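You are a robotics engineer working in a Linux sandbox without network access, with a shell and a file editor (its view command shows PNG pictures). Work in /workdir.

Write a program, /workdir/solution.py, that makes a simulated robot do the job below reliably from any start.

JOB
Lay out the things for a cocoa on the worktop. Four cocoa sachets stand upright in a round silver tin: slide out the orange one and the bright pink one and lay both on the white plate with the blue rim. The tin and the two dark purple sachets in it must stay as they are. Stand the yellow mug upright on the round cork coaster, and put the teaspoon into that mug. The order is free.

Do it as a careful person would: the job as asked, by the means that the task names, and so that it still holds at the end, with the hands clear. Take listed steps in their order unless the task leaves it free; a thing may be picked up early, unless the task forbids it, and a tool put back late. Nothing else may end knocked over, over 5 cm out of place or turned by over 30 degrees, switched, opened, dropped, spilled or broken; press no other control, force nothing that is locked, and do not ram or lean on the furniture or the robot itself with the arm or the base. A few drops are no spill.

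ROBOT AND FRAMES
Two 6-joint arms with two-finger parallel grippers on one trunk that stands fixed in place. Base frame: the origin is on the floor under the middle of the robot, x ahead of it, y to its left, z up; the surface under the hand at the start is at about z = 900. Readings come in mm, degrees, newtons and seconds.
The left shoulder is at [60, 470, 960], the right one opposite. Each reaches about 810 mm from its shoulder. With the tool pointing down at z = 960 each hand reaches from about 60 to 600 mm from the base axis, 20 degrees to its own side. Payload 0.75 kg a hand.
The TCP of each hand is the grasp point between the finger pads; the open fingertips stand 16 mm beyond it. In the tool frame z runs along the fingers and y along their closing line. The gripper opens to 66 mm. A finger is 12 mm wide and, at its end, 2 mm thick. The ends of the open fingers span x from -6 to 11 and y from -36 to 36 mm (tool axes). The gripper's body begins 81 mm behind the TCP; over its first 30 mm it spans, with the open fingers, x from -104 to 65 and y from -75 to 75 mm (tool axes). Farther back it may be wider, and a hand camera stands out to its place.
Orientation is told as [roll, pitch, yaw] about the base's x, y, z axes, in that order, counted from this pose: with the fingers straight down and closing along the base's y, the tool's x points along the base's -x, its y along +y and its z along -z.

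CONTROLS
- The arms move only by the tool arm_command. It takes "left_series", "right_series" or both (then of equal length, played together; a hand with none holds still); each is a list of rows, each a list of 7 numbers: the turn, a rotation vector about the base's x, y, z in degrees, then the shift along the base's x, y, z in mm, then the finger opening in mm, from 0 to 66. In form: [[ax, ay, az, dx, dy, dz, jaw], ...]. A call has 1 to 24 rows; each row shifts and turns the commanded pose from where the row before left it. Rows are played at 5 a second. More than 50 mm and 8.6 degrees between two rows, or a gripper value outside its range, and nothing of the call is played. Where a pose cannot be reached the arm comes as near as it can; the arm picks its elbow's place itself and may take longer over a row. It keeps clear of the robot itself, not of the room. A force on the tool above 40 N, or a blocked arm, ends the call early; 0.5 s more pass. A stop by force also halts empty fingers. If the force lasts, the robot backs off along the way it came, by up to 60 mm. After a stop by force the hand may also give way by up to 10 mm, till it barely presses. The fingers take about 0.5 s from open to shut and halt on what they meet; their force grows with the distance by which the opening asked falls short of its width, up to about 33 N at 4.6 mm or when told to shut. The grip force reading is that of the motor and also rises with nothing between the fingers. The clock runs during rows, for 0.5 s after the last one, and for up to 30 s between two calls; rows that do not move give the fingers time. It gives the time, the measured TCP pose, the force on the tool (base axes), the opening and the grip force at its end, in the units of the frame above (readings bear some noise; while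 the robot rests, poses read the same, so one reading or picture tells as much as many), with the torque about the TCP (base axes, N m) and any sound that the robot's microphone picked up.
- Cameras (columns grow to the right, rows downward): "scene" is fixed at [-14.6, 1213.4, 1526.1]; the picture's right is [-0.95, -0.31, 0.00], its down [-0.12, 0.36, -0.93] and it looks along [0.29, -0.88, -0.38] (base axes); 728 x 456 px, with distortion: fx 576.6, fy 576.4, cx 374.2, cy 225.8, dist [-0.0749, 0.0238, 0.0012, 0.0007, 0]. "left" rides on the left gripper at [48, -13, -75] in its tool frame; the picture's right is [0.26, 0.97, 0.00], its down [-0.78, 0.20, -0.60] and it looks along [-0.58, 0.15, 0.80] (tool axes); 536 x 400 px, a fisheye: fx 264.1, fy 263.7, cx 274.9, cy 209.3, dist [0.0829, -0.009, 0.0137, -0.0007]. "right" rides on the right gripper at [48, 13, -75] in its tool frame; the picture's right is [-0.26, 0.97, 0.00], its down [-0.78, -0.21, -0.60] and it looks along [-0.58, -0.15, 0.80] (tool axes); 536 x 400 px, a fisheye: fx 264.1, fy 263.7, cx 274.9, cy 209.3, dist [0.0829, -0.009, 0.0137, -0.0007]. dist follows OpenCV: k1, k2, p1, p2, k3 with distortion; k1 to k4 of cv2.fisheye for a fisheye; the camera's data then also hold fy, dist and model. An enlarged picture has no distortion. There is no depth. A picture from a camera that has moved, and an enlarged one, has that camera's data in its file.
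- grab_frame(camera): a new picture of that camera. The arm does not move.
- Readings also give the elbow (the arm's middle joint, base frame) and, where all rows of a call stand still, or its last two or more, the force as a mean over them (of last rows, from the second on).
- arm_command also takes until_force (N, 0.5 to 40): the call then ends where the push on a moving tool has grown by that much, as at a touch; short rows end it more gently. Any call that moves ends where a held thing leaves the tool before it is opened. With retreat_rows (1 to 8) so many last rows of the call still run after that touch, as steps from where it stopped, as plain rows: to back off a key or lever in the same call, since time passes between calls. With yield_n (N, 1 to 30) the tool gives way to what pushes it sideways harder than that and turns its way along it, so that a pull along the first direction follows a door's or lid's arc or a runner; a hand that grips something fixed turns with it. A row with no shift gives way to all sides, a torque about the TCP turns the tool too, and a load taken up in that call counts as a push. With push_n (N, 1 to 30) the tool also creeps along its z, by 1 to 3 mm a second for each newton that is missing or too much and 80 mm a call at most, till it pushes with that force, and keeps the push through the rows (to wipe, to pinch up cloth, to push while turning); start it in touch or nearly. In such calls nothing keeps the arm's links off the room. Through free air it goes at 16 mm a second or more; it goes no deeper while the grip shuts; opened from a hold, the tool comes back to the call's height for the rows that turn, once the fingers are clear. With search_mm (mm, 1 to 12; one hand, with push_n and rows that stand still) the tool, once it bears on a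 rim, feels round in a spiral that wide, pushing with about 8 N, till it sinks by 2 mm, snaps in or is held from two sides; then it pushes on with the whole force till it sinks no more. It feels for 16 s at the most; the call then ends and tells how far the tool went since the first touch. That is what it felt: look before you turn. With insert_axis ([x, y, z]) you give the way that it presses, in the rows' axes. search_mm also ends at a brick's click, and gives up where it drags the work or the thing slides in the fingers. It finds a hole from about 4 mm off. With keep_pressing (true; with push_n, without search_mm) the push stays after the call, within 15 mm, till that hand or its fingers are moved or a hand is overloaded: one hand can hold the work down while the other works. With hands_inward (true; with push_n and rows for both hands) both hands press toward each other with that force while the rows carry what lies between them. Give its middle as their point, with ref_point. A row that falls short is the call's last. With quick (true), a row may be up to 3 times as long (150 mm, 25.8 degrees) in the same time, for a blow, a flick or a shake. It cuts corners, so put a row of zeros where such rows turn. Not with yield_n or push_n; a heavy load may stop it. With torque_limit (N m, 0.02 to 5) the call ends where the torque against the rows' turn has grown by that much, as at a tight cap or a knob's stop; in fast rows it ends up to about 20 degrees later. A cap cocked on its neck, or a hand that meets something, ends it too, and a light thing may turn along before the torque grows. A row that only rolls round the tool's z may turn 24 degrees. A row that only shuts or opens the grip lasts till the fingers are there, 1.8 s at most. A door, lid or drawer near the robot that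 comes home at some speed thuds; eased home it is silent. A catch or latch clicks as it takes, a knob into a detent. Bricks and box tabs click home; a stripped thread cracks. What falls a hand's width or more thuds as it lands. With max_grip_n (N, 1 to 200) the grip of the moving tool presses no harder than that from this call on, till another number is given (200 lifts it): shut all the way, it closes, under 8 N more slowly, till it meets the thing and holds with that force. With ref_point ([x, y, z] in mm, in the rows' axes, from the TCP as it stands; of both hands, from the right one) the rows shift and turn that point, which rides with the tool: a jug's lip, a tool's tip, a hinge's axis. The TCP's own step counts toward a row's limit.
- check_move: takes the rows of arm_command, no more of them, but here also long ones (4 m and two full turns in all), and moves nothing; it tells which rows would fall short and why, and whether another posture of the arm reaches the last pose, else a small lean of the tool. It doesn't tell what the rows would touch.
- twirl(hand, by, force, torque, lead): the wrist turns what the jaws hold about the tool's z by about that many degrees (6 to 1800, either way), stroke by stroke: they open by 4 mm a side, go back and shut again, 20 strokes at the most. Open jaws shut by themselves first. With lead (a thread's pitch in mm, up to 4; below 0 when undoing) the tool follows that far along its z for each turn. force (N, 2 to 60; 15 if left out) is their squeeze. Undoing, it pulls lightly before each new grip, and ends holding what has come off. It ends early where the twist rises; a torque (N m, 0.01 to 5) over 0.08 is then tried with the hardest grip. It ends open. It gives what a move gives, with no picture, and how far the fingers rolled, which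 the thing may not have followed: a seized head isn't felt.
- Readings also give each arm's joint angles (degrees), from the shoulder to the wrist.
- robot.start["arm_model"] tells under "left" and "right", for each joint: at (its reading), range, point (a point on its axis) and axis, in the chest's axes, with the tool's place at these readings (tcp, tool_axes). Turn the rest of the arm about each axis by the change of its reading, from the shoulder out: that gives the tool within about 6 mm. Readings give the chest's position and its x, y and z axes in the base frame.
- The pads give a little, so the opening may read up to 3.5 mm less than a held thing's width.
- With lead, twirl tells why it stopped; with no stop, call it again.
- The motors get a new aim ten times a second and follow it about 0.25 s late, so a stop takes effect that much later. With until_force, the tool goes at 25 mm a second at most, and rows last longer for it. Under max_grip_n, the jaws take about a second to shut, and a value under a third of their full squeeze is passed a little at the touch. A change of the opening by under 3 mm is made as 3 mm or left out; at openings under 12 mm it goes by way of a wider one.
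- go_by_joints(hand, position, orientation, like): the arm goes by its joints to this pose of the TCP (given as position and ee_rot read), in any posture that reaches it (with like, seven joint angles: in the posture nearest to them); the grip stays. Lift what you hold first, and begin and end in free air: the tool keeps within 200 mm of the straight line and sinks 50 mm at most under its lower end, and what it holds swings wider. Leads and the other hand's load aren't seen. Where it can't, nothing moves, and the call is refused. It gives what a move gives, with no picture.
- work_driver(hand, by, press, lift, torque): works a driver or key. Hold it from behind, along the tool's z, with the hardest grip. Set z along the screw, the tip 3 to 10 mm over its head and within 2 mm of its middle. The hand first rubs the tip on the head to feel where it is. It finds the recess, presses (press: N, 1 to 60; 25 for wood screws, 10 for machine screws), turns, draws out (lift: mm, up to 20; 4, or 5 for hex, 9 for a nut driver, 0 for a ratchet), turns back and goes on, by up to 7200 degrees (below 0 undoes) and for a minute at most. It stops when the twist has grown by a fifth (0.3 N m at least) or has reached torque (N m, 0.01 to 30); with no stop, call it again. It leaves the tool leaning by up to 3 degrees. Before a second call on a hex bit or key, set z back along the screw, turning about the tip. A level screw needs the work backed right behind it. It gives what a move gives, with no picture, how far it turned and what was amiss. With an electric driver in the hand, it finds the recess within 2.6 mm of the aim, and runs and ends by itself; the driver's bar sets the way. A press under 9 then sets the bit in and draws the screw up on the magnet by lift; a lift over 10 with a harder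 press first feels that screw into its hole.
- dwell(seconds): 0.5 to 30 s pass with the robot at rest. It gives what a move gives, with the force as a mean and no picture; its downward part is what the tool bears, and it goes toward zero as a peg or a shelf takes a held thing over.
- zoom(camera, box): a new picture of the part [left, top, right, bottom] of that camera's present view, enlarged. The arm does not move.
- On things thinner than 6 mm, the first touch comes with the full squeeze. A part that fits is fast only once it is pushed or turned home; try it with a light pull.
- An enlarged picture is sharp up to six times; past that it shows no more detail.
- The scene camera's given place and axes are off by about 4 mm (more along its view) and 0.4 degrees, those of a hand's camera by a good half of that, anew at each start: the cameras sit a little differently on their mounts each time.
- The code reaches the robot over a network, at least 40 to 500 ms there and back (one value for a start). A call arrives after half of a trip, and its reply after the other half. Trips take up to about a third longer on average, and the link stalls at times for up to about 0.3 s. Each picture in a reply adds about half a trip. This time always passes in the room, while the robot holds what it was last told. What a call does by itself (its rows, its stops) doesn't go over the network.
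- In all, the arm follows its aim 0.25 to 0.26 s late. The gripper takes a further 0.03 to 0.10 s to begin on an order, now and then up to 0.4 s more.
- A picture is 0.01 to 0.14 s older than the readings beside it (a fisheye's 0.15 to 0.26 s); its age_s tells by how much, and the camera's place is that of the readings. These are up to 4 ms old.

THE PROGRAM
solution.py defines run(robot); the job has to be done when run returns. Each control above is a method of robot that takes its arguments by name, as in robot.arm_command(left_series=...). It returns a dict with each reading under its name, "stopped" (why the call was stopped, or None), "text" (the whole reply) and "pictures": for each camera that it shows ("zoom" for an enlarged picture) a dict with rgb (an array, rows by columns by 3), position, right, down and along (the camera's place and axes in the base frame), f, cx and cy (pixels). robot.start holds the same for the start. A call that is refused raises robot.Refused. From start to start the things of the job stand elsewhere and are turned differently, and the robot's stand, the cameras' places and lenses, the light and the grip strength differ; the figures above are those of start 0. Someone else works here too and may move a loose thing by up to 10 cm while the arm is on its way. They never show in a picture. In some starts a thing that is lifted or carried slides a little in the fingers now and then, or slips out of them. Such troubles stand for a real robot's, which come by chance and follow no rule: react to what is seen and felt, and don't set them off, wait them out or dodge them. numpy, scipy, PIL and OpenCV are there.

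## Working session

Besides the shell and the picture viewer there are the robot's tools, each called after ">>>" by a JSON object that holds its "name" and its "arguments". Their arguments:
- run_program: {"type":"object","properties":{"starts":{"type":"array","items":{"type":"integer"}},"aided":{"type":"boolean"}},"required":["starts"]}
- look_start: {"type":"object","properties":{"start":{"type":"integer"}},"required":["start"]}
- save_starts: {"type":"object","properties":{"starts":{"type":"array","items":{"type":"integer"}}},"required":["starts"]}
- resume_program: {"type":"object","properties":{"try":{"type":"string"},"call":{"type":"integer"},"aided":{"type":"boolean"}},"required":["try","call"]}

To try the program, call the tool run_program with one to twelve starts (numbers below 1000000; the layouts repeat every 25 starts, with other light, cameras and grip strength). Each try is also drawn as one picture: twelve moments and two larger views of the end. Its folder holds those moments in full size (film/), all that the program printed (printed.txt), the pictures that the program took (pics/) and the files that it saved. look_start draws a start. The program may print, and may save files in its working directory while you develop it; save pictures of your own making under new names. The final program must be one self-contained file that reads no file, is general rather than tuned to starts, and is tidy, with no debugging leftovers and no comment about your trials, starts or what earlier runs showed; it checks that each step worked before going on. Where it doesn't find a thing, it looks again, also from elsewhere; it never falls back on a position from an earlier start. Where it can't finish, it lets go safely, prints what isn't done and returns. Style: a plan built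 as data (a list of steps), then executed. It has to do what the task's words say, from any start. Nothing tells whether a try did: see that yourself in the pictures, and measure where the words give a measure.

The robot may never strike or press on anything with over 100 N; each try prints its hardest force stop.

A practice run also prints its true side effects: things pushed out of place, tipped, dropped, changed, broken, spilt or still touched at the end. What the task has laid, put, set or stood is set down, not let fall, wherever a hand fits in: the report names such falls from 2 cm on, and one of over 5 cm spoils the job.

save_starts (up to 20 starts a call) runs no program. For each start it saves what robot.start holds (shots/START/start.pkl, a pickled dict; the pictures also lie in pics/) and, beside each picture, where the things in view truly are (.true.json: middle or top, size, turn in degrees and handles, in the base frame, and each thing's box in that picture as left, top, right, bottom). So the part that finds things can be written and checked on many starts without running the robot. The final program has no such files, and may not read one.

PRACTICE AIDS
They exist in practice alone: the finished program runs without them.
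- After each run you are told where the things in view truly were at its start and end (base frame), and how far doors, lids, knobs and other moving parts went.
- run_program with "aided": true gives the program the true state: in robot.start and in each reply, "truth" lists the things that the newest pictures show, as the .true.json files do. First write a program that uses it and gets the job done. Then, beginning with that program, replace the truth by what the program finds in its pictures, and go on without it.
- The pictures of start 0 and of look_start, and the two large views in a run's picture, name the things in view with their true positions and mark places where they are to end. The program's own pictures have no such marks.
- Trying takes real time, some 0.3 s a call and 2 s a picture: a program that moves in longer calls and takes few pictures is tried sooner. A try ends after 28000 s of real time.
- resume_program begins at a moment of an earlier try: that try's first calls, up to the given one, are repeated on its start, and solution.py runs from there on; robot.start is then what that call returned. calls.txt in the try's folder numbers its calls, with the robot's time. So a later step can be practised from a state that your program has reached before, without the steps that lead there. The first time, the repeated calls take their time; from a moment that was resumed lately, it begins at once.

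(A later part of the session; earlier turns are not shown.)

```bash
cd /workdir && ls && cat build.sh && wc -l src/* && cat src/a_core.py
```

```text
base.py
build.sh
devtail.py
dv.py
explore.py
fake.py
kin.py
lib.py
mont.py
obs4.pkl
pics
runs
shots
solution.py
src
start0
summ.py
t1.py
t10.py
t11.py
t12.py
t13.py
t14.py
t15.py
t16.py
t17.py
t18.py
t19.py
t2.py
t20.py
t3.py
t4.py
t5.py
t6.py
t7.py
t8.py
t9.py
tplan.py
v
vis.py
#!/bin/bash
# build.sh final | dev | file.py
cd /workdir
case $1 in
 final) cat src/[a-z]_*.py > solution.py;;
 dev) cat src/[a-z]_*.py devtail.py devhooks.py > solution.py;;
 *) cat src/[a-y]_*.py $1 devtail.py > solution.py;;
esac
python3 -c "import ast;ast.parse(open('solution.py').read())" && wc -l solution.py
  299 src/a_core.py
  277 src/b_sight.py
  180 src/c_find.py
  174 src/d_room.py
  444 src/e_job.py
   22 src/z_run.py
 1396 total
"""Lay out the things for a cocoa: two sachets on the plate, the mug on the coaster, the spoon in it.

The hand cameras find everything. Round things and the worktop's edge also serve as landmarks from
which the errors of the arms' readings are estimated. Poses are 4 x 4 matrices, in mm and degrees,
and most functions take whole arrays of them, so that many ways of doing a step can be compared.
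"""
from collections import namedtuple
from functools import partial

import cv2
import numpy as np
from scipy import ndimage, optimize
from scipy.spatial.transform import Rotation

WORKTOP = 900.0
FREE_DEPTH = 268.0          # how far behind the worktop's front edge the hands may go
OPEN = 66.0
FINGERTIP = (2.0, 0.0, 16.0)

TIN_RADIUS, TIN_TOP, TIN_FLOOR = 40.0, WORKTOP + 115, WORKTOP + 4
MUG_RADIUS, MUG_HEIGHT, MUG_WALL, MUG_HANDLE = 39.0, 88.0, 5.0, 77.0
COASTER_HEIGHT = 5.0
PLATE_PROFILE = ((0, 55, 90, 96, 99), (8, 8, 20, 20, 0))    # heights over the distance from the middle
SACHET_WIDTH, SACHET_THICKNESS = 24.0, 10.0
SACHET_LENGTH = {"orange": 135.0, "pink": 141.0, "purple": 138.0}
SPOON_LENGTH = 134.0


class Trouble(Exception):
    """A step cannot go on as planned."""


# ---------------------------------------------------------------------------------------- geometry

def shift(x=0.0, y=0.0, z=0.0):
    offset = np.stack(np.broadcast_arrays(x, y, z), -1)
    pose = np.zeros(offset.shape[:-1] + (4, 4)) + np.eye(4)
    pose[..., :3, 3] = offset
    return pose


def turn(axis, degrees):
    angle = np.radians(degrees)
    pose = np.zeros(np.shape(angle) + (4, 4)) + np.eye(4)
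    i, j = (axis + 1) % 3, (axis + 2) % 3
    pose[..., i, i] = pose[..., j, j] = np.cos(angle)
    pose[..., j, i], pose[..., i, j] = np.sin(angle), -np.sin(angle)
    return pose


rx, ry, rz = (partial(turn, axis) for axis in range(3))
inverse = np.linalg.inv
length = partial(np.linalg.norm, axis=-1)


def nudge(step):
    """A pose from a shift and small turns, given as [x, y, z, about x, about y, about z]."""
    x, y, z, a, b, c = np.moveaxis(step, -1, 0)
    return shift(x, y, z) @ rz(c) @ ry(b) @ rx(a)


def pointing(heading, tilt, roll):
    """Fingers leaning by tilt from straight down toward heading; at roll 0 the camera is beneath."""
    return rz(heading) @ ry(180 - np.asarray(tilt)) @ rz(roll)


def origin(pose):
    return pose[..., :3, 3]


def place(pose, points):
    return np.asarray(points) @ np.swapaxes(pose[..., :3, :3], -1, -2) + pose[..., None, :3, 3]


def unit(vector):
    return vector / (length(vector)[..., None] + 1e-9)


def angle_of(y, x):
    return np.degrees(np.arctan2(y, x))


def difference(start, end):
    """The turn and the shift, in base axes, that lead from one pose to another."""
    rotation = Rotation.from_matrix(end[:3, :3] @ start[:3, :3].T)
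    return rotation.as_rotvec(degrees=True), origin(end) - origin(start)


def between(start, end, count):
    """Poses along the straight way from start to end, the last of them being end."""
    rotation, offset = difference(start, end)
    share = np.arange(1, count + 1)[:, None] / count
    poses = shift(*(origin(start) + share * offset).T)
    poses[:, :3, :3] = Rotation.from_rotvec(share * rotation, degrees=True).as_matrix() @ start[:3, :3]
    return poses


def combinations(*values):
    return [axis.ravel().astype(float) for axis in np.meshgrid(*values, indexing="ij")]


def lattice(xs, ys, zs):
    return np.stack(np.meshgrid(xs, ys, zs, indexing="ij"), -1).astype(float)


def circle(count):
    angle = np.arange(count) * 2 * np.pi / count
    return np.c_[np.cos(angle), np.sin(angle), np.zeros(count)]


def ramp(value, zero, one):
    return np.clip((value - zero) / (one - zero), 0, 1)


def climb(score, spread, rounds=14, count=200):
    """The arguments near zero with the best score, by drawing samples about the best so far."""
    random = np.random.default_rng(0)
    spread = np.asarray(spread, float)
    mean, shape = np.zeros(len(spread)), np.eye(len(spread))
    for _ in range(rounds):
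        samples = random.multivariate_normal(mean, shape, count)
        best = samples[np.argsort(-score(samples * spread))[:count // 8]]
        mean, shape = best.mean(0), 0.3 * shape + 0.7 * np.atleast_2d(np.cov(best.T))
    return mean * spread


# -------------------------------------------------------------------------------------------- arms

UPPER_ARM, FOREARM, HAND, ELBOW_CRANK = 305.85, 300.0, 199.75, 11.22
JOINTS_LOW = np.array([-120, -80, 20, -150, 14, -168.0])
JOINTS_HIGH = np.array([120, 62, 165, 150, 122, 168.0])
HAND_BODY = np.concatenate([part.reshape(-1, 3) for part in (
    lattice((-18, 18), np.linspace(-75, 75, 7), (-79, -110)),
    lattice((-108, -84, -60), (-22, 22), (-92, -132)),
    lattice((44, 66), (-23, 0, 23), (-69, -92)),
    lattice((-35, 35), (-30, 30), (-130, -165, -200)))])


def finger_points(jaw, depths=(0, 6, 12, 19, 27, 36, 48, 61, 78)):
    """Points on the edges of both fingers at these distances from their tips: (finger, point, 3)."""
    side, depth, across, outer = combinations((-1, 1), depths, (-1, 1), (0, 1))
    widening = np.minimum(depth, 61)
    x = FINGERTIP[0] + across * (5.5 + 0.37 * widening)
    y = side * (jaw / 2 + 0.09 * widening + outer * (2.5 + 0.31 * widening))
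    return np.c_[x, y, FINGERTIP[2] - depth].reshape(2, -1, 3)


class Arm:
    """One arm: its kinematics, the errors of its readings, and motion that allows for its friction."""

    ERROR_SPREAD = np.r_[1.5, 1.5, 1.5, 3, 3, 3, 4, 4, 4, 0.3, 0.3, 0.3, 0.25, 0.25, 0.25]

    def __init__(self, robot, name):
        self.robot, self.name = robot, name
        self.mirror = m = -1 if name == "left" else 1
        self.shoulder = shift(60, -470 * m, 960)
        self.mount = shift(47.6, 12.7 * m, -75)
        self.mount[:3, :3] = np.transpose(
            [[-0.2559 * m, 0.9667, 0], [-0.7758, -0.2054 * m, -0.5966], [-0.5767, -0.1527 * m, 0.8026]])
        self.error = np.zeros(15)       # joint offsets, the shoulder's place and lean, the camera's aim
        self.lag = np.c_[[0, 0.5, 0.3, 0, 0, 0], [0.08, 0.7, 0.35, 0.1, 0.2, 0.2]]     # sag, friction
        self.lag_doubt = np.zeros((6, 2, 2)) + np.eye(2) * (0.4 * self.lag[:, 1, None, None]) ** 2
        self.way = np.zeros(6)
        self.load = np.zeros((0, 3))    # points of the thing in the hand, in the tool frame
        self.read(robot.start)
        self.aim, self.aim_known, self.jaw = self.joints, False, OPEN

    def read(self, reply):
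        self.opening = reply[f"{self.name}_opening"]
        self.force = np.array(reply[f"{self.name}_contact_force"])
        self.joints = np.delete(np.array(reply[f"{self.name}_joint angles"], float), 2)
        pose = nudge(np.r_[reply[f"{self.name}_position"], reply[f"{self.name}_ee_rot"]]) @ ry(180)
        finer = self.solve(pose)
        if np.abs(finer - self.joints).max() < 0.6:
            self.joints = finer

    def links(self, joints):
        """Poses of the elbow, the wrist and the tool as the readings tell them."""
        q, m = np.moveaxis(joints, -1, 0), self.mirror
        elbow = self.shoulder @ rz(m * q[0]) @ ry(q[1] + ELBOW_CRANK) @ shift(z=UPPER_ARM)
        wrist = elbow @ ry(q[2] - ELBOW_CRANK) @ shift(z=FOREARM)
        return elbow, wrist, wrist @ rz(m * q[3]) @ ry(q[4]) @ rz(m * q[5]) @ shift(z=HAND)

    def solve(self, pose):
        """Joint angles that read as this pose; not a number where it is out of reach."""
        local, m = inverse(self.shoulder) @ pose, self.mirror
        x, y, z = np.moveaxis(origin(local) - HAND * local[..., :3, 2], -1, 0)
        cosine = (x * x + y * y + z * z - UPPER_ARM ** 2 - FOREARM ** 2) / (2 * UPPER_ARM * FOREARM)
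        bend = np.arccos(np.where(np.abs(cosine) < 1, cosine, np.nan))
        heading = angle_of(y, x)
        lean = angle_of(np.hypot(x, y), z) - angle_of(FOREARM * np.sin(bend), UPPER_ARM + FOREARM * cosine)
        w = ry(-lean - np.degrees(bend)) @ rz(-heading) @ local
        return np.stack([
            m * heading, lean - ELBOW_CRANK, np.degrees(bend) + ELBOW_CRANK,
            m * angle_of(w[..., 1, 2], w[..., 0, 2]),
            angle_of(np.hypot(w[..., 0, 2], w[..., 1, 2]), w[..., 2, 2]),
            m * angle_of(w[..., 2, 1], -w[..., 2, 0])], -1)

    def stand(self):
        return self.shoulder @ nudge(self.error[6:12]) @ inverse(self.shoulder)

    def tool_at(self, joints):
        """Where the tool truly is at these readings."""
        return self.stand() @ self.links(joints + self.error[:6])[2]

    def camera_at(self, joints):
        return self.tool_at(joints) @ self.mount @ nudge(np.r_[0, 0, 0, self.error[12:]])

    def joints_for(self, pose):
        """The readings at which the tool truly has this pose."""
        return self.solve(inverse(self.stand()) @ pose) - self.error[:6]

    @property
    def pose(self):
        return self.tool_at(self.joints)

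    def spare(self, joints):
        """Degrees left to the nearest joint limit."""
        return np.nan_to_num(np.minimum(joints - JOINTS_LOW, JOINTS_HIGH - joints), nan=-99).min(-1)

    def renew_aim(self):
        """Command the present pose outright, so that the rows that follow start from a known one."""
        pose = self.links(self.joints + [0, -0.7, -0.5, 0, 0, 0])[2]
        angles = Rotation.from_matrix((pose @ ry(180))[:3, :3]).as_euler("xyz", degrees=True)
        try:
            self.read(self.robot.go_by_joints(
                hand=self.name, position=origin(pose).tolist(), orientation=angles.tolist(),
                like=np.insert(self.joints, 2, 0).tolist()))
        except self.robot.Refused:
            return
        self.aim, self.aim_known, self.way = self.solve(pose), True, np.zeros(6)

    def rows_to(self, aim, jaw):
        start, end = self.links(self.aim)[2], self.links(aim)[2]
        rotation, offset = difference(start, end)
        count = max(1, int(np.ceil(max(length(rotation) / 8.4, length(offset) / 48))))
        self.aim = aim
        return [[*(rotation / count).tolist(), *(offset / count).tolist(), float(jaw)]] * count

    def follow(self, path, jaw=None, rest=1, learn=True, **options):
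        """Lead the readings through these joint angles. Tells whether the arm was stopped."""
        self.jaw = self.jaw if jaw is None else jaw
        rows, start, last = [], self.joints, self.joints
        for joints in path:
            moves = np.abs(joints - last) > 0.06
            self.way, last = np.where(moves, np.sign(joints - last), self.way), np.where(moves, joints, last)
            aim = joints - self.lag[:, 0] + self.lag[:, 1] * self.way
            rows += self.rows_to(np.where(moves, aim, self.aim), self.jaw)
        rows += [[0.0] * 6 + [float(self.jaw)]] * rest
        for first in range(0, len(rows), 24):
            reply = self.robot.arm_command(**{f"{self.name}_series": rows[first:first + 24]}, **options)
            self.read(reply)
            if reply["stopped"] or "out of reach" in reply["text"]:
                self.aim, self.aim_known, self.way = self.joints - self.lag[:, 0], False, np.zeros(6)
                return True
        if learn and len(path):
            self.learn_lag(np.abs(self.joints - start))
        return False

    def learn_lag(self, travelled):
        """A Kalman filter per joint on: reading - aim = sag - friction * way."""
        self.lag_doubt[:, 0, 0] += 0.03 ** 2 + min(0.01 * travelled.max(), 0.25) ** 2
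        basis = np.c_[np.ones(6), -self.way]
        gain = np.einsum("jab,jb->ja", self.lag_doubt, basis)
        spread = (gain * basis).sum(1) + 0.05 ** 2 + (self.way == 0) * self.lag[:, 1] ** 2
        surprise = self.joints - self.aim - (basis * self.lag).sum(1)
        self.lag += gain * (surprise / spread)[:, None]
        self.lag[:, 1] = np.clip(self.lag[:, 1], 0.02, 2)
        self.lag_doubt -= gain[:, :, None] * gain[:, None] / spread[:, None, None]

    def swing(self, *goals, **options):
        """Move all joints evenly from one of these postures to the next."""
        path = [self.joints]
        for goal in goals:
            poses = self.links(np.linspace(path[-1], goal, 13))[2]
            size = max(max(length(rotation) / 7.5, length(offset) / 38)
                       for rotation, offset in map(difference, poses, poses[1:]))
            path.extend(np.linspace(path[-1], goal, int(np.ceil(12 * size - 1e-6)) + 1)[1:])
        return self.follow(path[1:], **options)

    def glide(self, *goals, step=20.0, **options):
        """Move the tool on straight lines through these poses, by at most step mm a row."""
        poses = [self.pose]
        for goal in goals:
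            rotation, offset = difference(poses[-1], goal)
            poses.extend(between(poses[-1], goal, int(max(length(rotation) / 6, length(offset) / step)) + 1))
        path = self.joints_for(np.array(poses[1:]))
        if self.spare(path).min() < -6:
            raise Trouble(f"the {self.name} arm does not reach")
        return self.follow(path, **options)

    def settle(self, goal, tolerance=1.2, **options):
        """Correct what friction and load have left of the way to the goal."""
        for _ in range(3):
            if length(origin(goal) - origin(self.pose)) < tolerance or self.glide(goal, **options):
                return

    def grip(self, jaw, **options):
        self.follow([], jaw=jaw, rest=3, **options)
```

```bash
cd /workdir && cat src/b_sight.py
```

```text
# ---------------------------------------------------------------------------------------- pictures

def hue_near(hue, middle, width, fringe):
    return ramp(np.abs((hue - middle + 180) % 360 - 180), width + fringe, width)


CUES = {    # how much a pixel looks like something, from its hue, saturation and value
    "cork": lambda h, s, v: hue_near(h, 33, 8, 5) * ramp(s, 0.08, 0.36) * ramp(s, 0.85, 0.75) * ramp(v, 0.4, 0.55),
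    "blue": lambda h, s, v: hue_near(h, 205, 20, 15) * ramp(s, 0.05, 0.4) * ramp(v, 0.25, 0.4),
    "yellow": lambda h, s, v: hue_near(h, 53, 12, 6) * ramp(s, 0.14, 0.42) * ramp(v, 0.2, 0.35),
    "orange": lambda h, s, v: hue_near(h, 32, 14, 6) * ramp(s, 0.44, 0.64) * ramp(v, 0.35, 0.75),
    "pink": lambda h, s, v: hue_near(h, 319, 17, 7) * ramp(s, 0.1, 0.28) * ramp(v, 0.35, 0.75),
    "purple": lambda h, s, v: hue_near(h, 280, 14, 8) * ramp(s, 0.25, 0.5) * ramp(v, 0.22, 0.5),
    "contents": lambda h, s, v: np.maximum(ramp(v, 0.6, 0.25), hue_near(h, 330, 65, 5) * ramp(s, 0.25, 0.6)),
    "pale": lambda h, s, v: ramp(v * (1 - s), 0.3, 0.5),
    "light": lambda h, s, v: np.minimum(v, 1),
    "shade": lambda h, s, v: np.log(v * (1 - s / 2) + 0.15),
}


class Sight:
    """One picture of a hand's camera, with the worktop taken as white."""

    def __init__(self, arm, picture):
        self.arm, self.joints, self.opening, self.lens = arm, arm.joints, arm.opening, picture
        self.camera = arm.camera_at(self.joints)
        rgb = cv2.GaussianBlur(picture["rgb"].astype(np.float32), (0, 0), 0.7)
        pixels = rgb[::4, ::4].reshape(-1, 3)
        peak = pixels.max(1)
        grey = (pixels.min(1) > 0.78 * peak) & (peak > 0.55 * np.percentile(peak, 95)) & (peak < 252)
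        self.rgb = rgb / (np.median(pixels[grey], 0) if grey.sum() > 50 else np.float32(200))
        self.hsv = cv2.split(cv2.cvtColor(self.rgb, cv2.COLOR_RGB2HSV))
        self.cues, self.seen = {"open": self.unhidden()}, {}

    def unhidden(self):
        """1 where the picture shows the room, 0 on the fingers and at the border."""
        fingers = np.zeros(self.rgb.shape[:2], np.uint8)
        for points in finger_points(self.opening):
            outline = self.pixels(place(inverse(self.arm.mount), points))
            cv2.fillConvexPoly(fingers, cv2.convexHull(outline.astype(np.int32)), 1)
        dark = np.uint8(self.hsv[2] < 0.5)
        hidden = cv2.dilate(cv2.dilate(fingers, np.ones((21, 21))) & dark, np.ones((7, 7)))
        return np.pad(np.float32(1 - hidden[3:-3, 3:-3]), 3)

    def pixels(self, local):
        lens = self.lens
        off_axis = np.hypot(local[..., 0], local[..., 1]) + 1e-9
        angle = np.minimum(np.arctan2(off_axis, local[..., 2]), 1.6)
        k1, k2, k3, k4 = lens["dist"]
        square = angle * angle
        scale = angle * (1 + square * (k1 + square * (k2 + square * (k3 + square * k4)))) / off_axis
        return np.float32(local[..., :2] * scale[..., None] * (lens["f"], lens["fy"]) + (lens["cx"], lens["cy"]))

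    def local(self, points):
        return (points - origin(self.camera)) @ self.camera[:3, :3]

    def cue(self, name):
        if name not in self.cues:
            self.cues[name] = np.float32(CUES[name](*self.hsv))
        return self.cues[name]

    def sample(self, points, *names):
        """The named cues where the picture shows these points of the room."""
        pixels = self.pixels(self.local(points)).reshape(-1, points.shape[-2], 2)
        return [np.concatenate([cv2.remap(self.cue(name), part, None, cv2.INTER_LINEAR)
                                for part in np.split(pixels, range(30000, len(pixels), 30000))]
                               ).reshape(points.shape[:-1]) for name in names]


# The three edges of a fingertip that its camera sees: a point, their direction, and outward from it.
FINGER_EDGES = (((-1.7, 0, 16.2), (-9, 2.5, -25), (-1, -0.5, 0)),
                ((0.3, 0, 16.2), (5.5, 0, 0), (0, -1, 0)),
                ((7.7, 2.9, 16.2), (5.2, 10.2, -25), (1, 0, 1)))


def find_mount(arm, sights):
    """Shift the camera on its mount till the fingertips are where the pictures show them."""
    def score(steps, blur):
        total, eye = 0, origin(arm.mount) + steps[:, None]
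        for sight in sights:
            for side in ([1, -1, 1], [1, 1, 1]):
                for start, run, outward in np.multiply(FINGER_EDGES, side):
                    rays = start + [0, side[1] * sight.opening / 2, 0] + np.linspace(0.1, 1, 8)[:, None] * run - eye
                    normal = unit(np.cross(run, rays))
                    normal *= blur * np.sign(normal @ outward)[..., None]
                    outer, inner = (cv2.remap(sight.cue("light"), sight.pixels(points @ arm.mount[:3, :3]), None,
                                              cv2.INTER_LINEAR) for points in (rays + normal, rays - normal))
                    total = total + (outer - inner).sum(1)
        return total

    for blur, spread in ((1.5, 2.5), (0.35, 0.9)):
        arm.mount[:3, 3] += climb(partial(score, blur=blur), [spread] * 3, rounds=8)


# A ring: its cue, whether that lies inside (+1) or outside (-1) of it, its radius and height, the
# cues of which some must show inside it, and the widest angle from above at which it can be measured.
Ring = namedtuple("Ring", "cue side radius height inside slant")
RINGS = {
    "coaster": Ring("cork", 1, 49.5, 3, ("cork", "yellow"), 55),
    "plate": Ring("blue", -1, 84.3, 15, ("pale",), 55),
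    "tin": Ring("contents", 1, 38.8, 115, ("purple",), 50),
    "mug": Ring("yellow", -1, 32.4, 87, (), 48),
}


def steepest_drop(profiles):
    """Along each row: where the values fall fastest, and by how much they fall there."""
    slope = -ndimage.gaussian_filter1d(profiles, 2, axis=1, order=1, mode="nearest")
    row, last = np.arange(len(profiles)), profiles.shape[1] - 1
    at = np.clip(slope.argmax(1), 1, last - 1)
    before, peak, after = (slope[row, at + k] for k in (-1, 0, 1))
    finer = np.clip(0.5 * (before - after) / np.minimum(before - 2 * peak + after, -1e-9), -1, 1)
    drop = profiles[row, np.maximum(at - 6, 0)] - profiles[row, np.minimum(at + 6, last)]
    return at + finer, np.where((at > 2) & (at < last - 2), drop, 0)


def ring_guesses(sight, ring, height):
    """The likeliest middles of a ring, by a Hough transform of the picture laid flat at its height."""
    plane = lattice(np.arange(170, 640, 2.5), np.arange(-480, 640, 2.5), [height])[:, :, 0]
    cue, visible = sight.sample(plane, ring.cue, "open")
    cue = cv2.dilate(cue, np.ones((3, 3))) * visible
    reach = int(ring.radius / 2.5) + 8
    inward = ring.side * (ring.radius - 2.5 * np.hypot(*np.mgrid[-reach:reach + 1, -reach:reach + 1]))
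    on, off = (np.exp(-0.5 * ((inward - middle) / 2.5) ** 2) for middle in (3, -9))
    votes = cv2.filter2D(cue, -1, on / on.sum() - off / off.sum(), borderType=cv2.BORDER_CONSTANT)
    votes[unit(origin(sight.camera) - plane)[..., 2] < np.cos(np.radians(ring.slant))] = 0
    for _ in range(3):
        if votes.max() < 0.2:
            return
        middle = plane.reshape(-1, 3)[votes.argmax()]
        votes[length(plane - middle) < 25] = 0
        yield middle


def trace_ring(sight, ring, middle):
    """Points on the edge of a ring near this middle, as far as they agree with a slight ellipse."""
    spokes = circle(96)
    x, y = spokes[:, 0], spokes[:, 1]
    basis, stiffness = np.c_[np.ones(96), x, y, x * x - y * y, 2 * x * y], np.diag([0.01, 0.01, 0.01, 0.5, 0.5])
    radius = np.full(96, ring.radius)
    for width in (8, 4):
        offsets = np.linspace(-width, width, 41) * ring.side
        cue, visible = sight.sample(middle + (radius[:, None] + offsets)[..., None] * spokes[:, None], ring.cue, "open")
        at, drop = steepest_drop(cue)
        found, good = radius + np.interp(at, np.arange(41), offsets), (drop > 0.35) & (visible.min(1) > 0.5)
        weight = good * 1.0
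        for _ in range(8):
            shape = np.linalg.solve(basis.T * weight @ basis + stiffness, basis.T * weight @ (found - ring.radius))
            radius = ring.radius + basis @ shape
            weight = good / (1 + ((found - radius) / 0.7) ** 2)
    good &= (np.abs(found - radius) < 1.2) & (np.abs(shape[[0, 3, 4]]).max() < 0.13 * ring.radius)
    return (middle + found[:, None] * spokes)[good]


def find_ring(sight, ring):
    """The middle of a ring and points on it, or None."""
    best, height = None, WORKTOP + ring.height
    if origin(sight.camera)[2] < height + 45:
        return None
    for middle in ring_guesses(sight, ring, height):
        inner = middle + circle(24)[:, None] * np.linspace(0.3, 0.95, 8)[:, None] * ring.radius
        if ring.inside and np.max(sight.sample(inner, *ring.inside), 0).mean() < 0.08:
            continue
        points = trace_ring(sight, ring, middle)
        if len(points) > (36 if best is None else len(best[1])):
            best = middle.copy(), points
    return best


def find_front_edge(sight):
    """Points on the worktop's front edge: a thin brown line with the pale top behind it."""
    plane = lattice(np.arange(200, 330), np.arange(-330, 620, 10), [WORKTOP])[:, :, 0].swapaxes(0, 1)
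    sight.cues["blueness"] = ramp(sight.rgb[..., 2], 0.35, 0.85)
    sight.cues["warmth"] = sight.rgb[..., 0] - sight.rgb[..., 2]
    pale, warmth, visible = sight.sample(plane, "blueness", "warmth", "open")
    slope = ndimage.gaussian_filter1d(pale, 1.5, axis=1, order=1)
    peaks = ((slope == ndimage.maximum_filter1d(slope, 3)) & (slope > 0.08)
             & (ndimage.maximum_filter1d(warmth, 6, origin=1) > 0.12)
             & (ndimage.minimum_filter1d(visible, 11, mode="constant") > 0.5)
             & (unit(origin(sight.camera) - plane)[..., 2] > 0.5))
    before, peak, after = (np.roll(slope, k, 1)[peaks] for k in (1, 0, -1))
    points = plane[peaks]
    points[:, 0] += 0.5 * (before - after) / np.minimum(before - 2 * peak + after, -1e-9)
    if len(points) < 12:
        return None
    skew, anchor = combinations(np.arange(-0.12, 0.12, 0.005), np.arange(len(points)))
    offset = points - points[anchor.astype(int), None]
    on_line = np.abs(offset[..., 0] - skew[:, None] * offset[..., 1]) < 1.2
    points = points[on_line[on_line.sum(1).argmax()]]
    return points if len(points) >= 12 else None


# --------------------------------------------------------------------------------------- landmarks

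Landmark = namedtuple("Landmark", "kind place")     # place: [x, y, z], kept up to date in place
Tracing = namedtuple("Tracing", "sight landmark rays")


class Atlas:
    """Adjusts the landmarks' places and the arms' errors together, so that all pictures agree."""

    def __init__(self, arms):
        self.arms, self.tracings = arms, []
        self.front = Landmark("front", np.array([260.0, 0.0, WORKTOP]))     # its x, and its skew in mm a metre
        self.landmarks = [self.front]

    def trace(self, sight, landmark, points):
        picks = np.unique(np.linspace(0, len(points) - 1, 20).astype(int))
        self.tracings.append(Tracing(sight, landmark, unit(sight.local(points[picks]))))

    def take_in(self, sight, edge, rings):
        """Add the front edge and the rings of one picture. Gives the landmarks that they belong to."""
        seen = {kind: Landmark(kind, middle) for kind, (middle, _) in rings.items()}
        for kind, (_, points) in rings.items():
            self.trace(sight, seen[kind], points)
        if edge is not None:
            self.trace(sight, self.front, edge)
        known = list(self.landmarks)
        self.landmarks += seen.values()
        doubt = self.adjust()
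        for kind, new in list(seen.items()):
            twins = [(self.mismatch(doubt, old, new), number) for number, old in enumerate(known)
                     if old.kind == kind and old.place[2] == new.place[2]]
            if twins and min(twins)[0] < 3.5:
                seen[kind] = old = known[min(twins)[1]]
                self.tracings = [t._replace(landmark=old) if t.landmark is new else t for t in self.tracings]
        self.landmarks = known + [mark for mark in seen.values() if all(mark is not old for old in known)]
        self.adjust()
        return seen

    def number(self, landmark):
        return next(number for number, other in enumerate(self.landmarks) if other is landmark)

    def mismatch(self, doubt, one, other):
        """By how many standard deviations two landmarks differ in place."""
        picker = np.kron(np.eye(len(self.landmarks))[[self.number(one)]]
                         - np.eye(len(self.landmarks))[[self.number(other)]], np.eye(2))
        offset = (one.place - other.place)[:2]
        return np.sqrt(offset @ np.linalg.solve(picker @ doubt @ picker.T + 1.2 ** 2 * np.eye(2), offset))

    def adjust(self):
        """Least squares over all tracings. Gives the covariance of the landmarks' places."""
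        count = 2 * len(self.landmarks)
        if not self.tracings:
            return np.eye(count)
        owner = np.repeat(np.arange(len(self.tracings)), [len(t.rays) for t in self.tracings])
        rays = np.concatenate([t.rays for t in self.tracings])
        joints = np.array([t.sight.joints for t in self.tracings])
        by_first = np.array([t.sight.arm is self.arms[0] for t in self.tracings])[:, None, None]
        mark = np.array([self.number(t.landmark) for t in self.tracings])[owner]
        radius = np.array([RINGS[m.kind].radius if m.kind in RINGS else 0 for m in self.landmarks])[mark]
        height = np.array([m.place[2] for m in self.landmarks])[mark]
        places = np.concatenate([m.place[:2] for m in self.landmarks])
        prior = np.r_[260, 0, places[2:], np.zeros(30)]
        spread = np.r_[40, 4, np.full(count - 2, 200), Arm.ERROR_SPREAD, Arm.ERROR_SPREAD]

        def misfit(values):
            self.arms[0].error, self.arms[1].error = np.split(values[count:].copy(), 2)
            camera = np.where(by_first, *(arm.camera_at(joints) for arm in self.arms))[owner]
            ray = np.einsum("nij,nj->ni", camera[:, :3, :3], rays)
            reach = (height - camera[:, 2, 3]) / ray[:, 2]
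            hit = camera[:, :2, 3] + reach[:, None] * ray[:, :2]
            offset = hit - values[:count].reshape(-1, 2)[mark]
            normal = np.where((mark == 0)[:, None], [1, 0], unit(offset))
            miss = np.where(mark == 0, offset[:, 0] - values[1] * hit[:, 1] / 1000, length(offset) - radius)
            pixels = 264 * miss / reach * ray[:, 2] / np.hypot((ray[:, :2] * normal).sum(1), ray[:, 2])
            softened = pixels / (1 + np.abs(pixels) / 1.5) ** 0.5
            return np.r_[softened / 0.8, (values - prior) / spread]

        fit = optimize.least_squares(misfit, np.r_[places, self.arms[0].error, self.arms[1].error],
                                     x_scale=np.minimum(spread, 5), ftol=1e-4, max_nfev=15)
        self.arms[0].error, self.arms[1].error = np.split(fit.x[count:], 2)
        for landmark, values in zip(self.landmarks, fit.x[:count].reshape(-1, 2)):
            landmark.place[:2] = values
        return inverse(fit.jac.T @ fit.jac)[:count, :count]
```

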